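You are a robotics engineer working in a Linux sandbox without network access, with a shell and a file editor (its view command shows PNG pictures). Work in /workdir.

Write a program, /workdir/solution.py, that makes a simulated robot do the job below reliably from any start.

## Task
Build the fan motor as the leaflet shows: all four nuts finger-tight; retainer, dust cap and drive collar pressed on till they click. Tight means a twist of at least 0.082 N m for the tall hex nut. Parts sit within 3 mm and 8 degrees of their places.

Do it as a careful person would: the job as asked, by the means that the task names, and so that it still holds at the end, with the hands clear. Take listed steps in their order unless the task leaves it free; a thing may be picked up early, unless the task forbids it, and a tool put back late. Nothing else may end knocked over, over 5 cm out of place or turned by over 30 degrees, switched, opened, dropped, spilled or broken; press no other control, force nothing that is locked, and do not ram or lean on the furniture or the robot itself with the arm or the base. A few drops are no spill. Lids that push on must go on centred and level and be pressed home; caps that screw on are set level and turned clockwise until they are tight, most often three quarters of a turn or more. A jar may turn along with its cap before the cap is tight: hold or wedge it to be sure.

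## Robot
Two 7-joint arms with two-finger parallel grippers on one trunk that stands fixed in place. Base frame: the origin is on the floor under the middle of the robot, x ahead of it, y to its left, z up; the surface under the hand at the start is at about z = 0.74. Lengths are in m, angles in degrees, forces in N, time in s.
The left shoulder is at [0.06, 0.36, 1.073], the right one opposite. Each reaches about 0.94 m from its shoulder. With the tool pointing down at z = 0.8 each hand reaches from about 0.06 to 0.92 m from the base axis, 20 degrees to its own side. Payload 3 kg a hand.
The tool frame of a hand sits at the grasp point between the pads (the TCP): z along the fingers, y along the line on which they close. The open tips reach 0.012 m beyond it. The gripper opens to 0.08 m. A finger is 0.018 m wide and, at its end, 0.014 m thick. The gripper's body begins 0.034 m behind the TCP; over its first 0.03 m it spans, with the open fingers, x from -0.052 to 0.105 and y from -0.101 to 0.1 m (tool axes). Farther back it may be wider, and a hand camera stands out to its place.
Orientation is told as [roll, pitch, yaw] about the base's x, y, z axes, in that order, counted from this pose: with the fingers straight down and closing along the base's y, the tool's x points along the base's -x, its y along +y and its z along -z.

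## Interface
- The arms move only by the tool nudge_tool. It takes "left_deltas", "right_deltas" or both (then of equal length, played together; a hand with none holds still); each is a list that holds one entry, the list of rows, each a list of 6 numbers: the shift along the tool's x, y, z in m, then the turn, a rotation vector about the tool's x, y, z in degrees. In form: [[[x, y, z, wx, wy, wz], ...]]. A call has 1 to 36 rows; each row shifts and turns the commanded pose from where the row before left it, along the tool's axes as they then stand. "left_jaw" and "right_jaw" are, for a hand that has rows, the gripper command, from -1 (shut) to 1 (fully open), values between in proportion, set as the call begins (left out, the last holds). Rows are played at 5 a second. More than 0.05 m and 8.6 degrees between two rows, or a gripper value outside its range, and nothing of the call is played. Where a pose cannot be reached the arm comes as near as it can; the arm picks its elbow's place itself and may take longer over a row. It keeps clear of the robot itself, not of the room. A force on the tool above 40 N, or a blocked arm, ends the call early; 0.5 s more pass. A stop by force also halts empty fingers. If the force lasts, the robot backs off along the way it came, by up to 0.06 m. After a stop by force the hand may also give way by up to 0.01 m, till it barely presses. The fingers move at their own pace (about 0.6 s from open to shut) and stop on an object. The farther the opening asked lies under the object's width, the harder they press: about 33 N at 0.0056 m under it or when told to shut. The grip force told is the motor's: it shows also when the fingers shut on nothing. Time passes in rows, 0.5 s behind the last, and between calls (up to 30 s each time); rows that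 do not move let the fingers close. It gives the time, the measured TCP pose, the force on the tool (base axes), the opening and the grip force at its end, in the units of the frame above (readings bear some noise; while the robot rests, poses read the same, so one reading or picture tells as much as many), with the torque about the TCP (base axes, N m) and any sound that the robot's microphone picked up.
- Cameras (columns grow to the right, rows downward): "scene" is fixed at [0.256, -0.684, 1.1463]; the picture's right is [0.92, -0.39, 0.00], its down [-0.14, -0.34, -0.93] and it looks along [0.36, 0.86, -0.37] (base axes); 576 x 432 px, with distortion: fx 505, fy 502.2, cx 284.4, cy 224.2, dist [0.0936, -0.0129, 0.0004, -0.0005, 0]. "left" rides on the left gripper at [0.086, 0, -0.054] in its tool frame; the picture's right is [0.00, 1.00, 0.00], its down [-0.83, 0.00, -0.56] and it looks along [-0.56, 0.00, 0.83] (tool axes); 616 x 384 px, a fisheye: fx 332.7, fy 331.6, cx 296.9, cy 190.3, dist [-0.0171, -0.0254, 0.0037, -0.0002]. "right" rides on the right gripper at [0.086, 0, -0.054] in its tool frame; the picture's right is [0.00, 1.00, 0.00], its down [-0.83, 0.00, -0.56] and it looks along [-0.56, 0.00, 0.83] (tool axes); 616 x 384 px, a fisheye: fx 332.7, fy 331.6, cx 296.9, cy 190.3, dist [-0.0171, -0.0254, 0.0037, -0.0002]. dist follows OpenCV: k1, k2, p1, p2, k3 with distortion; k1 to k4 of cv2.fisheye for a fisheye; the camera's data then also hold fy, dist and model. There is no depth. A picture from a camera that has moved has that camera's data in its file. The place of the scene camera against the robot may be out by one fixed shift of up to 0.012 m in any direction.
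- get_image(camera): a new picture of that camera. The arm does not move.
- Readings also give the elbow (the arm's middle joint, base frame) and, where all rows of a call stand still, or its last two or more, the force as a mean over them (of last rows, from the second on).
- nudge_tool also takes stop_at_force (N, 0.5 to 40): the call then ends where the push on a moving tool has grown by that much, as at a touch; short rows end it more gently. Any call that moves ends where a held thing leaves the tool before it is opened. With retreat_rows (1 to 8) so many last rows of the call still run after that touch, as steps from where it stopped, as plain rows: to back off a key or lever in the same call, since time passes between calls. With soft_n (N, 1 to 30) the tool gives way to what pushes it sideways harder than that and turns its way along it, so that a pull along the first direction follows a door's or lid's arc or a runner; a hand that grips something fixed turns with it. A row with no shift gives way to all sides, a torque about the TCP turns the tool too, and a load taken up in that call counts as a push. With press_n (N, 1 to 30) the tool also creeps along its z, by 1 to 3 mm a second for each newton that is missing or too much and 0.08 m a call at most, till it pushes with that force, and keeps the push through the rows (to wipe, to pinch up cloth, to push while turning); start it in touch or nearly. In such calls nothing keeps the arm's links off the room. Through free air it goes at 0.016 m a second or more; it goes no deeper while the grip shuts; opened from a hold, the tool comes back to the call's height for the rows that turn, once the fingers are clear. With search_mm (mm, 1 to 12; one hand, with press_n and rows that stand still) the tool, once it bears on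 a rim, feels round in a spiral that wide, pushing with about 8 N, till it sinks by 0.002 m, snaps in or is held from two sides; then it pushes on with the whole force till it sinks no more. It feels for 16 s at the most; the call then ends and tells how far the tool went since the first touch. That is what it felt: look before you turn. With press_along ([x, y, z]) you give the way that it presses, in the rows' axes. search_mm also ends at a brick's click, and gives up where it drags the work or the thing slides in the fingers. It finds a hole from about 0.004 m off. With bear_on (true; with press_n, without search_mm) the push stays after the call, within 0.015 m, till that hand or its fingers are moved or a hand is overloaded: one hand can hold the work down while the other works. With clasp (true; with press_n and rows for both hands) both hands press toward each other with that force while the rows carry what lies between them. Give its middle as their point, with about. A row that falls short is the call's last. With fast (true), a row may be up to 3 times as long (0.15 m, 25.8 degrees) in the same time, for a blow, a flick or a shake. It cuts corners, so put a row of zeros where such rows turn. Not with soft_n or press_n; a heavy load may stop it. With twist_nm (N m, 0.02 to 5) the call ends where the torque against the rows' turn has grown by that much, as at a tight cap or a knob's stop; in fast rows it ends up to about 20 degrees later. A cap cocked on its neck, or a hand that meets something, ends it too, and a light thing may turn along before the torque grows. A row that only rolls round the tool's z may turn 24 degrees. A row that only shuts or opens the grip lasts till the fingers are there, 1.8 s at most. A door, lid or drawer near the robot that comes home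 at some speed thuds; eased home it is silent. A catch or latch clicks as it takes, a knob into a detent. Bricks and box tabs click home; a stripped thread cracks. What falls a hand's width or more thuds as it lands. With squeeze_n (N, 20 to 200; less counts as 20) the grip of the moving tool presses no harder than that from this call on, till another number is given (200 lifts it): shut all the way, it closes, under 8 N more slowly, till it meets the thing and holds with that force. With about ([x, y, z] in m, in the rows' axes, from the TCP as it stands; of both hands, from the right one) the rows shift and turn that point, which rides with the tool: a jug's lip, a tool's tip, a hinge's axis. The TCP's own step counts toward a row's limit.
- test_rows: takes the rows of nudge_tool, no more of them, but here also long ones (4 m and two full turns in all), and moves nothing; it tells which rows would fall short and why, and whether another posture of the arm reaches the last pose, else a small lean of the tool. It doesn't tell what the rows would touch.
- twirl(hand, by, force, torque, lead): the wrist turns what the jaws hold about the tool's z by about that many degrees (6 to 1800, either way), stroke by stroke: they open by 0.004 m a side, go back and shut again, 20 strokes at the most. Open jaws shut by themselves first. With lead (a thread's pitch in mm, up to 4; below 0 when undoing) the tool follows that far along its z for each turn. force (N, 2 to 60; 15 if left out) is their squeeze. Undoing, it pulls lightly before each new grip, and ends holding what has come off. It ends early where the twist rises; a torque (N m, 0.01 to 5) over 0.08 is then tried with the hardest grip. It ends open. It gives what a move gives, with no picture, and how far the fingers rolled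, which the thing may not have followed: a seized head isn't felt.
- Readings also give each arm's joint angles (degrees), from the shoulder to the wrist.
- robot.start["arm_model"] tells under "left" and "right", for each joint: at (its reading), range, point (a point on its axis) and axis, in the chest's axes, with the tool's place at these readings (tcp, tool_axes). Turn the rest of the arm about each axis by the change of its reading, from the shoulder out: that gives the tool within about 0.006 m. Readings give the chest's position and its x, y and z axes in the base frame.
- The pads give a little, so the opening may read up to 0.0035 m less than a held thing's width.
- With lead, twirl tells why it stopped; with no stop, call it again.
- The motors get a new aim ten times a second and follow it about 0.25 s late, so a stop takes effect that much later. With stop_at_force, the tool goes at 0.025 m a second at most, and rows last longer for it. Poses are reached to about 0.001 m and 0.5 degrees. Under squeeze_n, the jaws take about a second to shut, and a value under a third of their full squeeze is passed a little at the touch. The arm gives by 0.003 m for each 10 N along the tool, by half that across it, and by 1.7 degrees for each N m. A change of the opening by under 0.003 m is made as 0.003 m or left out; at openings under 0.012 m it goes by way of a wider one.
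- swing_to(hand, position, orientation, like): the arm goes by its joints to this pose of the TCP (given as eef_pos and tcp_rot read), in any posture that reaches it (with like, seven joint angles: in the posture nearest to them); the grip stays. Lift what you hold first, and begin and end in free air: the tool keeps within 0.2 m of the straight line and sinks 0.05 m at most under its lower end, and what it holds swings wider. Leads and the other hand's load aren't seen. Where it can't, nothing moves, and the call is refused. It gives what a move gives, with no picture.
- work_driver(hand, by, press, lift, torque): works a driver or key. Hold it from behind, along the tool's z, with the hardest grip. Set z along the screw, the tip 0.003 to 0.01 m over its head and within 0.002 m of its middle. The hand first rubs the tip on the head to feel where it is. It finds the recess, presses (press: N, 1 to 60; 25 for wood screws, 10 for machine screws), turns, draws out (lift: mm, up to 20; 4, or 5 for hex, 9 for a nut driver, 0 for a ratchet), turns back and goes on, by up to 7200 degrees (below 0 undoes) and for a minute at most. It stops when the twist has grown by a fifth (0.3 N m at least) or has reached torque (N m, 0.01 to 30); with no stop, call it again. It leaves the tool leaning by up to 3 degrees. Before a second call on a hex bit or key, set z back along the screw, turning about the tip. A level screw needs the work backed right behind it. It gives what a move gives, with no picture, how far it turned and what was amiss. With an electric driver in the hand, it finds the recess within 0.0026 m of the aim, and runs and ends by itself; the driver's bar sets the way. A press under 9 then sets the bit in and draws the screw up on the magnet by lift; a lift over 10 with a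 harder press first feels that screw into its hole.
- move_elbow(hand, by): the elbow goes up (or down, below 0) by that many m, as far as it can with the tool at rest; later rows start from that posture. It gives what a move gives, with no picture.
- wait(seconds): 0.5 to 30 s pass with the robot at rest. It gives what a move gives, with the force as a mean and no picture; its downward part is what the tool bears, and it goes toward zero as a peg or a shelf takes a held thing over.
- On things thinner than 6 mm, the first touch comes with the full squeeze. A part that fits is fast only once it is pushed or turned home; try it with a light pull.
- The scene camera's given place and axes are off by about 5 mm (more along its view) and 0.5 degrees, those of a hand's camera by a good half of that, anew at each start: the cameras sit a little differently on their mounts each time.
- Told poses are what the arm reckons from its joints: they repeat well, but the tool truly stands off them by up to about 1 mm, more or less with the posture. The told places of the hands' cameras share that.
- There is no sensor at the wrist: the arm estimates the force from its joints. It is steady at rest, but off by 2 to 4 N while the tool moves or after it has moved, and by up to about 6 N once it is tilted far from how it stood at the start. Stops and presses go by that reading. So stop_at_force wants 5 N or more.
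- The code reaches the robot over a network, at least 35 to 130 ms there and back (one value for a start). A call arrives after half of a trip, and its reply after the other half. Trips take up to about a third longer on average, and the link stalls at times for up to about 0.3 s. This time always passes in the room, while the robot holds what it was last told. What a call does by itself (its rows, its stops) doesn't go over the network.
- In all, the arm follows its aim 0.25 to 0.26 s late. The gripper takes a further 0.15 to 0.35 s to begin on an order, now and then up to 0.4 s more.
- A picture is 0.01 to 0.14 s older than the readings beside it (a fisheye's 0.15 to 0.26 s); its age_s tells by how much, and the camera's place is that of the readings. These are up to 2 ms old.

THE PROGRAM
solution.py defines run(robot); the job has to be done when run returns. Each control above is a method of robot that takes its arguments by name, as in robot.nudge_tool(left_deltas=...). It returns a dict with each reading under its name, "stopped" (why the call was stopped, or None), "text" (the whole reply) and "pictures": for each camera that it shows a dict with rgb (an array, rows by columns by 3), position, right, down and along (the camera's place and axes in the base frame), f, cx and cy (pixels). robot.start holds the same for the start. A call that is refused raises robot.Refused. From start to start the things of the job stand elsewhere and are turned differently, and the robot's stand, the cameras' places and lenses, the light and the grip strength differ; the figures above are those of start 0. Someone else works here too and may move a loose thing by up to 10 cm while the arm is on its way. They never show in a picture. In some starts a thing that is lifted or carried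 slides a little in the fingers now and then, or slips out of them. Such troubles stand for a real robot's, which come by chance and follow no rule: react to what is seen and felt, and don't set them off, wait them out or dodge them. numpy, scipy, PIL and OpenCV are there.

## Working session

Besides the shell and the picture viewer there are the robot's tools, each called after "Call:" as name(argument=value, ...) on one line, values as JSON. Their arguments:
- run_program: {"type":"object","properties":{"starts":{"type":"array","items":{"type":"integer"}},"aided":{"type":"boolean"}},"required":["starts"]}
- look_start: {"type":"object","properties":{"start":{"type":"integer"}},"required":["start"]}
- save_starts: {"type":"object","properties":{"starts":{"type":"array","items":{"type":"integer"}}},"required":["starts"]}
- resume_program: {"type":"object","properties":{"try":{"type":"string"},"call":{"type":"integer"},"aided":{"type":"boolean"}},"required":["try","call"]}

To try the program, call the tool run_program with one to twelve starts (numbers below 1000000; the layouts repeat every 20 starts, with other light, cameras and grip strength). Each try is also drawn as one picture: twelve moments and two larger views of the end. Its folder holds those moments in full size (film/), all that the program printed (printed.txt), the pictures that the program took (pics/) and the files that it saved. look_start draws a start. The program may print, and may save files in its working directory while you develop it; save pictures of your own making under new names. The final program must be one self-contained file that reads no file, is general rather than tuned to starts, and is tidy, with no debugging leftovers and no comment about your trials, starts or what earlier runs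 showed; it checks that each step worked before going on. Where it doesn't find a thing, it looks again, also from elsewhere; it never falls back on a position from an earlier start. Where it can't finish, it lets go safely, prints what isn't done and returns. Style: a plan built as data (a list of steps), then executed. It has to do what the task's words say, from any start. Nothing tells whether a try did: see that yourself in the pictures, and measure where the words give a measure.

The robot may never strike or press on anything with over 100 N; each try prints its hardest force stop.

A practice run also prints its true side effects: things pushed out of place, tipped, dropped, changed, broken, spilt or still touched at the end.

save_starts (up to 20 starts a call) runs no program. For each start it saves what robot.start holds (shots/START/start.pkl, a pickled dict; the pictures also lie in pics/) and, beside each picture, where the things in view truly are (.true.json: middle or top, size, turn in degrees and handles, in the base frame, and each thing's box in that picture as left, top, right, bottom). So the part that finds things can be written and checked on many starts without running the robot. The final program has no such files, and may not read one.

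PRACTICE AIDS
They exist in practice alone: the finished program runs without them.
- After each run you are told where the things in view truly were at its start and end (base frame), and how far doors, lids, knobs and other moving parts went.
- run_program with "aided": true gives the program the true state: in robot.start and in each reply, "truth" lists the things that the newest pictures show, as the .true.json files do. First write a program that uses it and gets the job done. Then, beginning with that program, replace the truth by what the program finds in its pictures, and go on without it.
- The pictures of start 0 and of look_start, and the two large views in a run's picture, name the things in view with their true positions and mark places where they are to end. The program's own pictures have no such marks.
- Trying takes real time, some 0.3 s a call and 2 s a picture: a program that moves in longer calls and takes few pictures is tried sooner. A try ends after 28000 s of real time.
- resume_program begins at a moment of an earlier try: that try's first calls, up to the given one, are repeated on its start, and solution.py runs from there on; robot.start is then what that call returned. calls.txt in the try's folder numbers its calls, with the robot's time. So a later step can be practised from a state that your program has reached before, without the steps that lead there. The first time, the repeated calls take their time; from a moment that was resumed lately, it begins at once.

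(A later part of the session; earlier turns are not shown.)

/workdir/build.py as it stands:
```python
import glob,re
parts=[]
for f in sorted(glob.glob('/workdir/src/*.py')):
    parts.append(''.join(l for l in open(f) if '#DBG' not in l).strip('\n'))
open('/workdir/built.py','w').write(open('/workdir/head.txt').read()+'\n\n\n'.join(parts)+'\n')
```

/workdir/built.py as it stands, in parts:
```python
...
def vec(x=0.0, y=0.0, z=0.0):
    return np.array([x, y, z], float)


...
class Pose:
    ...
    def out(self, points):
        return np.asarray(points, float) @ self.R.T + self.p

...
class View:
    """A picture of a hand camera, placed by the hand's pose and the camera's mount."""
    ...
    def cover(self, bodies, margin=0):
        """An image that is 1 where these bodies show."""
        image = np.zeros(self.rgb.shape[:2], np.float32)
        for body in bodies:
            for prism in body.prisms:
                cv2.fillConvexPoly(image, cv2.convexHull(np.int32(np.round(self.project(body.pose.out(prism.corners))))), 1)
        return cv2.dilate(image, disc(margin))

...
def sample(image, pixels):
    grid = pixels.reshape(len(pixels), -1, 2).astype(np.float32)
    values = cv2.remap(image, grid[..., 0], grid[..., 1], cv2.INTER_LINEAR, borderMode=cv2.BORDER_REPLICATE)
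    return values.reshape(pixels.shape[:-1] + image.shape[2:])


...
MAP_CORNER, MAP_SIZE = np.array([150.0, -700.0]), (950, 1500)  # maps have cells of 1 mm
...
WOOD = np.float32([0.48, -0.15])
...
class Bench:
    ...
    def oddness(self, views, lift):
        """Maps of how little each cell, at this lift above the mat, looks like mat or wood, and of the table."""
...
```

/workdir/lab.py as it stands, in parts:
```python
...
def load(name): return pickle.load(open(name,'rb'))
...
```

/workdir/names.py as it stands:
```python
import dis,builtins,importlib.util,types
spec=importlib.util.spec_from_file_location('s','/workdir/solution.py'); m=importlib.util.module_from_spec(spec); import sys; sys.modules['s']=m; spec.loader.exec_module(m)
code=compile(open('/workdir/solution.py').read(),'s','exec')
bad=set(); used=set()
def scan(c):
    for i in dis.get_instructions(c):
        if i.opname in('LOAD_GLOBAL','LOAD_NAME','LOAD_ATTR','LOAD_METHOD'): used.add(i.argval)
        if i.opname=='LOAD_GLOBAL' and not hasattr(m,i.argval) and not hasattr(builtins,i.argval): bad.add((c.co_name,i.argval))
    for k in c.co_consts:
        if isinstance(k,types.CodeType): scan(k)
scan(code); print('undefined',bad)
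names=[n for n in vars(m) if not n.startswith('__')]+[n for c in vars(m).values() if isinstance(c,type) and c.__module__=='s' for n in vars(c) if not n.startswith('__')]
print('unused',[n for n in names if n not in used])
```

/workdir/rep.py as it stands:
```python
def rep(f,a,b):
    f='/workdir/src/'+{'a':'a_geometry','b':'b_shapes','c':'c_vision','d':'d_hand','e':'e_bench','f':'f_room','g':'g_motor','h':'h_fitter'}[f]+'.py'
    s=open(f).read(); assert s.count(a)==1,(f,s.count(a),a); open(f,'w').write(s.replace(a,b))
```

Call:
run_program(starts=[92,93,94,95,96,97,98,99,105,106,107,108], aided=false)

```text
start 92: the program ran to its end; ended at 2497 s after 1439 calls; force stops 0; side effects: none; picture: runs/038_start92/film.png
truly, at the start (base frame, m): bronze bush middle [0.44, 0.219, 0.755], turned -179.0 degrees; felt ring middle [0.461, 0.128, 0.752], turned 6.0 degrees; bronze bush middle [0.608, 0.029, 0.755], turned -106.0 degrees; felt ring middle [0.323, -0.157, 0.75], turned 66.0 degrees; wound stator middle [0.602, 0.269, 0.765], turned -112.0 degrees; motor rotor middle [0.496, 0.304, 0.801], turned 150.0 degrees; thrust washer middle [0.397, 0.3, 0.757], turned -90.0 degrees; shaft spacer middle [0.375, 0.261, 0.755], turned 57.0 degrees; front end bell middle [0.527, -0.15, 0.762], turned -90.0 degrees; stud sleeve middle [0.425, -0.024, 0.757], turned -156.0 degrees; stud sleeve middle [0.458, -0.087, 0.757], turned -38.0 degrees; stud sleeve middle [0.65, -0.048, 0.757], turned -165.0 degrees; stud sleeve middle [0.454, -0.202, 0.757], turned 8.0 degrees; bush retainer middle [0.631, 0.077, 0.753], turned 70.0 degrees; tall hex nut middle [0.457, 0.077, 0.754], turned -47.0 degrees; tall hex nut middle [0.529, -0.384,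 0.754], turned 65.0 degrees
truly, at the end (base frame, m): bronze bush middle [0.533, -0.003, 0.821], turned 178.0 degrees; wound stator middle [0.533, -0.004, 0.781], turned 85.0 degrees; motor rotor middle [0.533, -0.003, 0.806], turned 145.0 degrees; thrust washer middle [0.533, -0.004, 0.792], turned -94.0 degrees; shaft spacer middle [0.534, -0.003, 0.801], turned 49.0 degrees; front end bell middle [0.533, -0.004, 0.815], turned -95.0 degrees; stud sleeve middle [0.554, -0.029, 0.799], turned -150.0 degrees; stud sleeve middle [0.558, 0.017, 0.799], turned -43.0 degrees; stud sleeve middle [0.509, -0.025, 0.799], turned -179.0 degrees; stud sleeve middle [0.513, 0.021, 0.799], turned 4.0 degrees; tall hex nut middle [0.558, 0.017, 0.82], turned 19.0 degrees; tall hex nut middle [0.554, -0.029, 0.82], turned -141.0 degrees; tall hex nut middle [0.508, -0.025, 0.82], turned 19.0 degrees; tall hex nut middle [0.512, 0.021, 0.82], turned -77.0 degrees; dust cap middle [0.533, -0.004, 0.825], turned -30.0 degrees; drive collar middle [0.533, -0.003, 0.836], turned -71.0 degrees
The motor is built.

start 93: the program ran to its end; ended at 3365 s after 1920 calls; force stops 0; side effects: none; picture: runs/038_start93/film.png
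truly, at the start (base frame, m): bronze bush middle [0.526, 0.178, 0.755], turned 158.0 degrees; felt ring middle [0.416, -0.093, 0.752], turned 135.0 degrees; bronze bush middle [0.4, 0.102, 0.755], turned -6.0 degrees; felt ring middle [0.405, 0.064, 0.752], turned 156.0 degrees; wound stator middle [0.621, 0.097, 0.765], turned -111.0 degrees; motor rotor middle [0.494, -0.109, 0.801], turned -128.0 degrees; thrust washer middle [0.447, 0.25, 0.757], turned -90.0 degrees; shaft spacer middle [0.404, 0.01, 0.755], turned 61.0 degrees; front end bell middle [0.577, -0.2, 0.762], turned -90.0 degrees; stud sleeve middle [0.511, 0.073, 0.757], turned 146.0 degrees; stud sleeve middle [0.422, -0.326, 0.757], turned 70.0 degrees; stud sleeve middle [0.603, -0.422, 0.757], turned -162.0 degrees; stud sleeve middle [0.705, -0.109, 0.757], turned -24.0 degrees; bush retainer middle [0.503, 0.036, 0.753], turned 5.0 degrees; tall hex nut middle [0.461, -0.039, 0.754], turned -162.0 degrees; tall hex nut middle [0.508, -0.182, 0.754], turned 13.0 degrees
truly, at the end (base frame, m): bronze bush middle [0.588, -0.051, 0.821], turned 117.0 degrees; felt ring middle [0.588, -0.051, 0.822], turned 111.0 degrees; wound stator middle [0.588, -0.051, 0.781], turned -96.0 degrees; motor rotor middle [0.587, -0.051, 0.806], turned -137.0 degrees; thrust washer middle [0.587, -0.051, 0.792], turned -98.0 degrees; front end bell middle [0.588, -0.051, 0.815], turned -7.0 degrees; stud sleeve middle [0.563, -0.071, 0.799], turned 140.0 degrees; stud sleeve middle [0.608, -0.076, 0.799], turned 62.0 degrees; stud sleeve middle [0.568, -0.025, 0.799], turned -165.0 degrees; tall hex nut middle [0.614, -0.031, 0.82], turned -103.0 degrees; tall hex nut middle [0.563, -0.071, 0.82], turned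 79.0 degrees; tall hex nut middle [0.608, -0.076, 0.82], turned -17.0 degrees; tall hex nut middle [0.568, -0.025, 0.82], turned -135.0 degrees; dust cap middle [0.588, -0.051, 0.825], turned 155.0 degrees; drive collar middle [0.587, -0.051, 0.836], turned 149.0 degrees; red lead middle [0.762, 0.483, 0.743]
The motor is built.

start 94: the simulator could not run this start; take another

start 95: the program ran to its end; ended at 2702 s after 1558 calls; force stops 0; side effects: none; picture: runs/038_start95/film.png
truly, at the start (base frame, m): bronze bush middle [0.474, 0.206, 0.755], turned -85.0 degrees; felt ring middle [0.504, 0.164, 0.752], turned -153.0 degrees; bronze bush middle [0.437, 0.066, 0.755], turned 57.0 degrees; felt ring middle [0.462, -0.004, 0.752], turned 129.0 degrees; wound stator middle [0.586, 0.141, 0.765], turned 65.0 degrees; motor rotor middle [0.405, 0.353, 0.793], turned 129.0 degrees; thrust washer middle [0.397, 0.25, 0.757], turned -90.0 degrees; shaft spacer middle [0.366, 0.067, 0.755], turned 160.0 degrees; front end bell middle [0.527, -0.2, 0.762], turned -90.0 degrees; stud sleeve middle [0.62, 0.072, 0.757], turned 117.0 degrees; stud sleeve middle [0.69, -0.353, 0.749], turned -158.0 degrees; stud sleeve middle [0.614, -0.052, 0.757], turned 75.0 degrees; stud sleeve middle [0.481, -0.369, 0.757], turned -99.0 degrees; bush retainer middle [0.572, 0.231, 0.753], turned 117.0 degrees; tall hex nut middle [0.533, -0.434, 0.754], turned 157.0 degrees; tall hex nut middle [0.318, -0.156, 0.746], turned 59.0 degrees
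truly, at the end (base frame, m): bronze bush middle [0.534, -0.051, 0.821], turned -87.0 degrees; felt ring middle [0.534, -0.051, 0.822], turned 165.0 degrees; wound stator middle [0.534, -0.05, 0.781], turned 90.0 degrees; motor rotor middle [0.534, -0.051, 0.806], turned 130.0 degrees; thrust washer middle [0.534, -0.051, 0.792], turned -91.0 degrees; shaft spacer middle [0.534, -0.051, 0.801], turned 149.0 degrees; front end bell middle [0.534, -0.051, 0.815], turned -90.0 degrees; stud sleeve middle [0.511, -0.074, 0.799], turned 116.0 degrees; stud sleeve middle [0.511, -0.028, 0.799], turned -156.0 degrees; stud sleeve middle [0.557, -0.027, 0.799], turned 74.0 degrees; stud sleeve middle [0.557, -0.073, 0.799], turned -100.0 degrees; tall hex nut middle [0.511, -0.028, 0.82], turned -68.0 degrees; tall hex nut middle [0.557, -0.027, 0.82], turned 83.0 degrees; tall hex nut middle [0.557, -0.073, 0.82], turned 48.0 degrees; tall hex nut middle [0.511, -0.074, 0.82], turned 22.0 degrees; dust cap middle [0.534, -0.051, 0.825], turned -126.0 degrees
The motor is built.

start 96: the program ran to its end; ended at 2316 s after 1283 calls; force stops 0; side effects: none; picture: runs/038_start96/film.png
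truly, at the start (base frame, m): bronze bush middle [0.552, 0.237, 0.755], turned -37.0 degrees; felt ring middle [0.504, 0.427, 0.752], turned -106.0 degrees; bronze bush middle [0.441, 0.22, 0.755], turned -143.0 degrees; felt ring middle [0.729, -0.04, 0.752], turned 90.0 degrees; wound stator middle [0.732, 0.121, 0.765], turned -76.0 degrees; motor rotor middle [0.621, 0.344, 0.801], turned -170.0 degrees; thrust washer middle [0.497, 0.35, 0.757], turned -90.0 degrees; shaft spacer middle [0.512, 0.285, 0.755], turned -16.0 degrees; front end bell middle [0.627, -0.1, 0.762], turned -90.0 degrees; stud sleeve middle [0.543, 0.071, 0.757], turned -83.0 degrees; stud sleeve middle [0.746, -0.076, 0.757], turned 143.0 degrees; stud sleeve middle [0.42, -0.271, 0.749], turned -78.0 degrees; stud sleeve middle [0.74, 0.019, 0.757], turned 130.0 degrees; bush retainer middle [0.716, 0.334, 0.753], turned 43.0 degrees; tall hex nut middle [0.555, -0.009, 0.754], turned -156.0 degrees; tall hex nut middle [0.439, -0.176, 0.754], turned -71.0 degrees
truly, at the end (base frame, m): felt ring middle [0.636, 0.049, 0.822], turned -108.0 degrees; bronze bush middle [0.636, 0.049, 0.821], turned -149.0 degrees; wound stator middle [0.636, 0.049, 0.781], turned -93.0 degrees; motor rotor middle [0.636, 0.049, 0.806], turned -169.0 degrees; front end bell middle [0.636, 0.049, 0.815], turned -93.0 degrees; stud sleeve middle [0.66, 0.071, 0.799], turned -85.0 degrees; stud sleeve middle [0.658, 0.025, 0.799], turned 142.0 degrees; stud sleeve middle [0.615, 0.074, 0.799], turned -79.0 degrees; stud sleeve middle [0.613, 0.027, 0.799], turned 107.0 degrees; tall hex nut middle [0.66, 0.071, 0.82], turned -96.0 degrees; tall hex nut middle [0.612, 0.027, 0.82], turned -37.0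 degrees; tall hex nut middle [0.658, 0.025, 0.82], turned -130.0 degrees; tall hex nut middle [0.614, 0.073, 0.82], turned -85.0 degrees; dust cap middle [0.636, 0.049, 0.825], turned -48.0 degrees; drive collar middle [0.636, 0.049, 0.836], turned -28.0 degrees; purple plug middle [0.693, 0.541, 0.746], turned 90.0 degrees
The motor is built.

start 97: the simulator could not run this start; take another

start 98: the program ran to its end; ended at 2666 s after 1464 calls; force stops 0; side effects: none; picture: runs/038_start98/film.png
truly, at the start (base frame, m): bronze bush middle [0.632, 0.073, 0.755], turned -100.0 degrees; felt ring middle [0.563, 0.472, 0.752], turned -40.0 degrees; bronze bush middle [0.346, 0.3, 0.755], turned -73.0 degrees; felt ring middle [0.572, -0.08, 0.752], turned 28.0 degrees; wound stator middle [0.56, 0.264, 0.765], turned 77.0 degrees; motor rotor middle [0.434, 0.093, 0.801], turned -9.0 degrees; thrust washer middle [0.397, 0.45, 0.757], turned -90.0 degrees; shaft spacer middle [0.487, 0.55, 0.747], turned -138.0 degrees; front end bell middle [0.527, 0.0, 0.762], turned -90.0 degrees; stud sleeve middle [0.315, -0.136, 0.746], turned -90.0 degrees; stud sleeve middle [0.63, -0.186, 0.757], turned 165.0 degrees; stud sleeve middle [0.586, 0.119, 0.757], turned -29.0 degrees; stud sleeve middle [0.417, -0.108, 0.757], turned -142.0 degrees; bush retainer middle [0.449, 0.366, 0.753], turned -12.0 degrees; tall hex nut middle [0.486, -0.254, 0.746], turned -5.0 degrees; tall hex nut middle [0.4, -0.06, 0.754], turned 105.0 degrees
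truly, at the end (base frame, m): wound stator middle [0.539, 0.146, 0.781], turned 178.0 degrees; motor rotor middle [0.539, 0.146, 0.806], turned -15.0 degrees; thrust washer middle [0.539, 0.146, 0.792], turned -91.0 degrees; shaft spacer middle [0.54, 0.146, 0.801], turned -140.0 degrees; front end bell middle [0.539, 0.146, 0.815], turned -92.0 degrees; stud sleeve middle [0.517, 0.17, 0.799], turned -114.0 degrees; stud sleeve middle [0.562, 0.122, 0.799], turned 162.0 degrees; stud sleeve middle [0.515, 0.124, 0.799], turned -144.0 degrees; tall hex nut middle [0.518, 0.17, 0.82], turned 170.0 degrees; tall hex nut middle [0.516, 0.124, 0.82], turned 142.0 degrees; tall hex nut middle [0.563, 0.168, 0.82], turned 21.0 degrees; tall hex nut middle [0.562, 0.122, 0.82], turned 167.0 degrees; dust cap middle [0.539, 0.146, 0.825], turned 164.0 degrees; drive collar middle [0.539, 0.146, 0.836], turned 164.0 degrees; purple plug middle [0.593, 0.641, 0.746], turned 90.0 degrees; purple lead middle [0.712, 0.64, 0.743]
The motor is built.

start 99: the simulator could not run this start; take another

start 105: the program ran to its end; ended at 2512 s after 1383 calls; force stops 0; side effects: none; picture: runs/038_start105/film.png
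truly, at the start (base frame, m): bronze bush middle [0.448, 0.185, 0.755], turned 124.0 degrees; felt ring middle [0.5, 0.14, 0.752], turned 57.0 degrees; bronze bush middle [0.72, 0.036, 0.755], turned -78.0 degrees; felt ring middle [0.496, -0.197, 0.752], turned -117.0 degrees; wound stator middle [0.694, 0.275, 0.765], turned -81.0 degrees; motor rotor middle [0.42, 0.313, 0.793], turned -106.0 degrees; thrust washer middle [0.497, 0.4, 0.757], turned -90.0 degrees; shaft spacer middle [0.502, 0.18, 0.755], turned -36.0 degrees; front end bell middle [0.627, -0.05, 0.762], turned -90.0 degrees; stud sleeve middle [0.543, -0.075, 0.757], turned 103.0 degrees; stud sleeve middle [0.617, -0.277, 0.757], turned 117.0 degrees; stud sleeve middle [0.414, 0.006, 0.749], turned 178.0 degrees; stud sleeve middle [0.605, -0.12, 0.757], turned -162.0 degrees; bush retainer middle [0.558, 0.249, 0.753], turned 81.0 degrees; tall hex nut middle [0.787, 0.063, 0.746], turned 9.0 degrees; tall hex nut middle [0.76, 0.094, 0.754], turned 18.0 degrees
truly, at the end (base frame, m): bronze bush middle [0.636, 0.098, 0.821], turned 110.0 degrees; felt ring middle [0.636, 0.098, 0.822], turned -118.0 degrees; wound stator middle [0.637, 0.099, 0.781], turned -91.0 degrees; motor rotor middle [0.636, 0.099, 0.806], turned -106.0 degrees; shaft spacer middle [0.637, 0.099, 0.801], turned -36.0 degrees; front end bell middle [0.636, 0.098, 0.815], turned -91.0 degrees; stud sleeve middle [0.66, 0.121, 0.799], turned 103.0 degrees; stud sleeve middle [0.614, 0.122, 0.799], turned 114.0 degrees; stud sleeve middle [0.659, 0.075, 0.799], turned 177.0 degrees; stud sleeve middle [0.614, 0.076, 0.799], turned -161.0 degrees; tall hex nut middle [0.659, 0.075, 0.82], turned -127.0 degrees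; tall hex nut middle [0.66, 0.121, 0.82], turned -35.0 degrees; tall hex nut middle [0.613, 0.076, 0.82], turned 26.0 degrees; tall hex nut middle [0.614, 0.122, 0.82], turned -126.0 degrees; dust cap middle [0.636, 0.098, 0.825], turned -132.0 degrees; drive collar middle [0.636, 0.099, 0.836], turned 132.0 degrees
The motor is built.

start 106: the program ran to its end; ended at 2602 s after 1513 calls; force stops 0; side effects: none; picture: runs/038_start106/film.png
truly, at the start (base frame, m): bronze bush middle [0.513, 0.043, 0.755], turned 27.0 degrees; felt ring middle [0.573, 0.527, 0.752], turned -46.0 degrees; bronze bush middle [0.541, 0.319, 0.755], turned 79.0 degrees; felt ring middle [0.516, 0.24, 0.752], turned -23.0 degrees; wound stator middle [0.476, 0.373, 0.765], turned -105.0 degrees; motor rotor middle [0.652, 0.459, 0.801], turned -153.0 degrees; thrust washer middle [0.497, 0.45, 0.757], turned -90.0 degrees; shaft spacer middle [0.54, 0.192, 0.755], turned 127.0 degrees; front end bell middle [0.627, 0.0, 0.762], turned -90.0 degrees; stud sleeve middle [0.66, -0.157, 0.757], turned 39.0 degrees; stud sleeve middle [0.593, 0.245, 0.757], turned -170.0 degrees; stud sleeve middle [0.688, 0.061, 0.757], turned 72.0 degrees; stud sleeve middle [0.415, 0.027, 0.749], turned 139.0 degrees; bush retainer middle [0.771, 0.208, 0.753], turned -152.0 degrees; tall hex nut middle [0.481, -0.121, 0.754], turned -14.0 degrees; tall hex nut middle [0.447, -0.1, 0.754], turned 84.0 degrees
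truly, at the end (base frame, m): wound stator middle [0.635, 0.151, 0.781], turned -92.0 degrees; motor rotor middle [0.634, 0.152, 0.806], turned -153.0 degrees; shaft spacer middle [0.634, 0.152, 0.801], turned 126.0 degrees; front end bell middle [0.634, 0.152, 0.815], turned -92.0 degrees; stud sleeve middle [0.613, 0.176, 0.799], turned 36.0 degrees; stud sleeve middle [0.611, 0.13, 0.799], turned -153.0 degrees; stud sleeve middle [0.656, 0.128, 0.799], turned 138.0 degrees; tall hex nut middle [0.611, 0.13, 0.82], turned 17.0 degrees; tall hex nut middle [0.657, 0.128, 0.82], turned 103.0 degrees; tall hex nut middle [0.612, 0.176, 0.82], turned 112.0 degrees; tall hex nut middle [0.658, 0.174, 0.82], turned -97.0 degrees; dust cap middle [0.634, 0.152, 0.825], turned 147.0 degrees; drive collar middle [0.634, 0.152, 0.836], turned 138.0 degrees; purple plug middle [0.693, 0.641, 0.746], turned 90.0 degrees
The motor is built.

start 107: the simulator could not run this start; take another

start 108: the simulator could not run this start; take another
```

```bash
cd /workdir && grep -n "colours\|\.tones\|mat_colour" src/*.py | cut -c1-170; cat > ed9.py <<'E'
from rep import rep
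rep('c','''        self.tones = cv2.GaussianBlur(np.sqrt(self.rgb.astype(np.float32) + 8), (0, 0), 0.7)
''','')
rep('c','''    @property
    def raw_colours(self):
        """Redness, blueness and lightness of each pixel, as logarithms."""
        red, green, blue = np.moveaxis(2 * np.log(self.tones), -1, 0)
        return np.dstack([red - green, blue - green, (red + green + blue) / 3])
''','''    @property
    @lru_cache(maxsize=8)
    def tones(self):
        """The picture, smoothed, with its grain evened out. It takes much memory, so only the latest few are kept."""
        return cv2.GaussianBlur(np.sqrt(self.rgb.astype(np.float32) + 8), (0, 0), 0.7)

    def raw_colours(self, where=...):
        """Redness, blueness and lightness of these pixels, as logarithms."""
        red, green, blue = np.moveaxis(2 * np.log(self.tones[where]), -1, 0)
        return np.stack([red - green, blue - green, (red + green + blue) / 3], -1)
''')
rep('c','cv2.blur(self.raw_colours, (9, 9))','cv2.blur(self.raw_colours(), (9, 9))')
rep('c','''    def colours(self):
        """The colours counted from the mat's, which rids them of the camera's cast and exposure."""
        colours, usual = self.raw_colours, self.hand.mat_colour
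        mat = np.linalg.norm(colours[..., :2] - usual[:2], axis=-1) < 0.14
        return colours - (np.median(colours[mat], axis=0) if mat.mean() > 0.02 else usual)
''','''    def mat_colour(self):
        """The raw colour of the mat in this picture."""
        colours, usual = self.raw_colours(), self.hand.mat_colour
        mat = np.linalg.norm(colours[..., :2] - usual[:2], axis=-1) < 0.14
        return np.median(colours[mat], axis=0) if mat.mean() > 0.02 else usual

    def colours(self, where=...):
        """The colours counted from the mat's, which rids them of the camera's cast and exposure."""
        return self.raw_colours(where) - self.mat_colour
''')
rep('e','''def plan_view(views, images, z):
    """The views' images laid on level z as one map, the steepest view counting most; NaN where none sees it."""''',
'''def plan_view(views, image, z):
    """The image of each view laid on level z as one map, the steepest view counting most; NaN where none sees it."""''')
rep('e','    for view, image in zip(views, images):\n','    for view in views:\n')
rep('e','''        total, weights = total + weight[..., None] * np.atleast_3d(sample(image, pixels)), weights + weight[..., None]
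''','''        total += weight[..., None] * np.atleast_3d(sample(image(view), pixels))
        weights += weight[..., None]
''')
rep('e','plan_view(views, [view.colours for view in views], z)','plan_view(views, View.colours, z)')
rep('e','view.colours[inside]','view.colours(inside)')
rep('e','''        colours = plan_view(views, [view.colours for view in views], self.mat.p[2] + lift)
        inset = self.inset(np.dstack([*(np.indices(MAP_SIZE) + MAP_CORNER[:, None, None]), np.zeros(MAP_SIZE)]))
        chroma, light, edge = colours[..., :2], np.nan_to_num(colours[..., 2]), 5 + lift
        woody = np.clip(chroma @ WOOD / (WOOD @ WOOD), np.where(inset < -edge, 0.9, -0.15), np.where(inset > edge, 0.15, 1.1))
''','''        colours = plan_view(views, View.colours, self.mat.p[2] + lift)
        chroma, light, edge = colours[..., :2], np.nan_to_num(colours[..., 2]), 5 + lift
        woody = chroma @ WOOD / (WOOD @ WOOD)
        woody = np.where(inset < -edge, woody.clip(0.9, 1.1), np.where(inset > edge, woody.clip(-0.15, 0.15), woody.clip(-0.15, 1.1)))
''')
rep('e','''    def oddness(self, views, lift):
        """Maps of how little each cell, at this lift above the mat, looks like mat or wood, and of the table."""''',
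'''    def oddness(self, views, inset, lift):
        """A map of how little each cell of the table, at this lift above the mat, looks like mat or wood."""''')
rep('e','        return odd * table, inset\n','        return odd * table\n')
rep('e','''        (low, inset), (high, _) = self.oddness(views, 6), self.oddness(views, 30)
''','''        row = np.outer(np.arange(MAP_SIZE[1]), vec(y=1)) + vec(*MAP_CORNER)
        inset = np.float32([self.inset(row + vec(x)) for x in range(MAP_SIZE[0])])
        low, high = self.oddness(views, inset, 6), self.oddness(views, inset, 30)
''')
rep('e','plan_view(views, [view.cover([*known, *self.parts], 3) for view in views], self.mat.p[2] + 6)','plan_view(views, lambda view: view.cover([*known, *self.parts], 3), self.mat.p[2] + 6)')
E
python ed9.py && python build.py && cp built.py v/sol039.py && python t34.py v/sol039.py 037_start86 && cat > t35.py <<'E'
import pickle,sys,numpy as np
for d in sys.argv[1:]:
    (a,fa,ma),(b,fb,mb)=(pickle.load(open(f'v/mem_{s}_{d}.pkl','rb')) for s in('sol037','sol039'))
    print(d,[x[0] for x in a]==[x[0] for x in b],np.abs(np.array([x[1:] for x in a])-np.array([x[1:] for x in b])).max(),(fa!=fb).sum(),np.abs(ma-mb).max())
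E
python t35.py 037_start86
```

```text
src/b_shapes.py:11:    colour: tuple       # as View.colours tells it
src/c_vision.py:16:        self.tones = cv2.GaussianBlur(np.sqrt(self.rgb.astype(np.float32) + 8), (0, 0), 0.7)
src/c_vision.py:23:    def raw_colours(self):
src/c_vision.py:25:        red, green, blue = np.moveaxis(2 * np.log(self.tones), -1, 0)
src/c_vision.py:30:        colours = cv2.blur(self.raw_colours, (9, 9)).reshape(-1, 3)
src/c_vision.py:31:        return np.median(colours[np.argsort(colours[:, :2].max(1))[:len(colours) // 10]], axis=0)
src/c_vision.py:34:    def colours(self):
src/c_vision.py:35:        """The colours counted from the mat's, which rids them of the camera's cast and exposure."""
src/c_vision.py:36:        colours, usual = self.raw_colours, self.hand.mat_colour
src/c_vision.py:37:        mat = np.linalg.norm(colours[..., :2] - usual[:2], axis=-1) < 0.14
src/c_vision.py:38:        return colours - (np.median(colours[mat], axis=0) if mat.mean() > 0.02 else usual)
src/c_vision.py:77:        change = sum(sample(self.tones, pixels + k * along + normals / 2)
src/c_vision.py:78:                     - sample(self.tones, pixels + k * along - normals / 2) for k in (-1, 0, 1))
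src/d_hand.py:31:        self.mount, self.mat_colour = self.told_mount, None  # its camera's true place, and how that sees the mat
src/e_bench.py:52:    colours = plan_view(views, [view.colours for view in views], z)
src/e_bench.py:53:    green = np.argwhere(largest((np.hypot(colours[..., 0], colours[..., 1]) < 0.2) & (colours[..., 2] > -0.9), 6))
src/e_bench.py:69:        off = np.linalg.norm((view.colours[inside] - part.kind.colour) / (0.15, 0.15, 0.65), axis=1)
src/e_bench.py:110:        colours = plan_view(views, [view.colours for view in views], self.mat.p[2] + lift)
src/e_bench.py:112:        chroma, light, edge = colours[..., :2], np.nan_to_num(colours[..., 2]), 5 + lift
src/h_fitter.py:86:                hand.mat_colour = views[-1].greenest()
imports                now   80 MB  peak   80 MB
43 views               now  122 MB  peak  122 MB
mat                    now  229 MB  peak  229 MB
survey                 now  203 MB  peak  254 MB
56 s
20 parts
room                   now  203 MB  peak  254 MB
037_start86 True 0.0 0 0.0
```

```bash
cd /workdir && python - <<'E'
from rep import rep
rep('e','''        woody = chroma @ WOOD / (WOOD @ WOOD)
        woody = np.where(inset < -edge, woody.clip(0.9, 1.1), np.where(inset > edge, woody.clip(-0.15, 0.15), woody.clip(-0.15, 1.1)))
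''','''        woody = (chroma @ WOOD / (WOOD @ WOOD)).clip(-0.15, 1.1)
        woody = np.where(inset < -edge, woody.clip(min=0.9), np.where(inset > edge, woody.clip(max=0.15), woody))
''')
E
python build.py && cp built.py v/sol039.py
for d in 037_start87 038_start99 038_start108; do python t34.py v/sol037.py $d | grep survey & python t34.py v/sol039.py $d | grep survey; wait; done; python t35.py 037_start87 038_start99 038_start108
cp built.py solution.py && rm -rf src_039 && cp -r src src_039 && python names.py; diff v/sol037.py solution.py | grep -c '^[<>]'; grep -n -i -E "DBG|log\(|start [0-9]|open\(|truth|TODO|trial" solution.py | cut -c1-140; awk '{ if (length($0)>135) n++ } END {print n+0, "long lines"}' solution.py
```

```text
survey                 now  405 MB  peak  472 MB
survey                 now  230 MB  peak  265 MB
survey                 now  350 MB  peak  472 MB
survey                 now  228 MB  peak  260 MB
survey                 now  323 MB  peak  489 MB
survey                 now  186 MB  peak  263 MB
037_start87 True 0.0 0 0.0
038_start99 True 0.0 0 0.0
038_start108 True 0.0 0 0.0
undefined set()
unused ['run']
59
290:        red, green, blue = np.moveaxis(2 * np.log(self.tones[where]), -1, 0)
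1053:            trial = Part(step.name, Pose(part.pose.p, turn(z=yaw) @ part.pose.R))
1054:            sweep([view], trial, np.outer(np.arange(-1, highest, 0.25), UP), others)
1055:            found.append((fit([view], trial, (0.3, 0.3, 3, 0.5, 0.5, 10 if step.name == "nut" else 0.5), others), trial))
3 long lines
```

```bash
cd /workdir && nohup sh -c 'for i in $(seq 1 1500); do echo $(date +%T) $(free -m | awk "/Mem/{print \$3, \$7}"); sleep 6; done' > v/mem039.log 2>&1 &
sleep 1; cat /workdir/v/mem039.log
```

```text
07:47:11 367 3617
```

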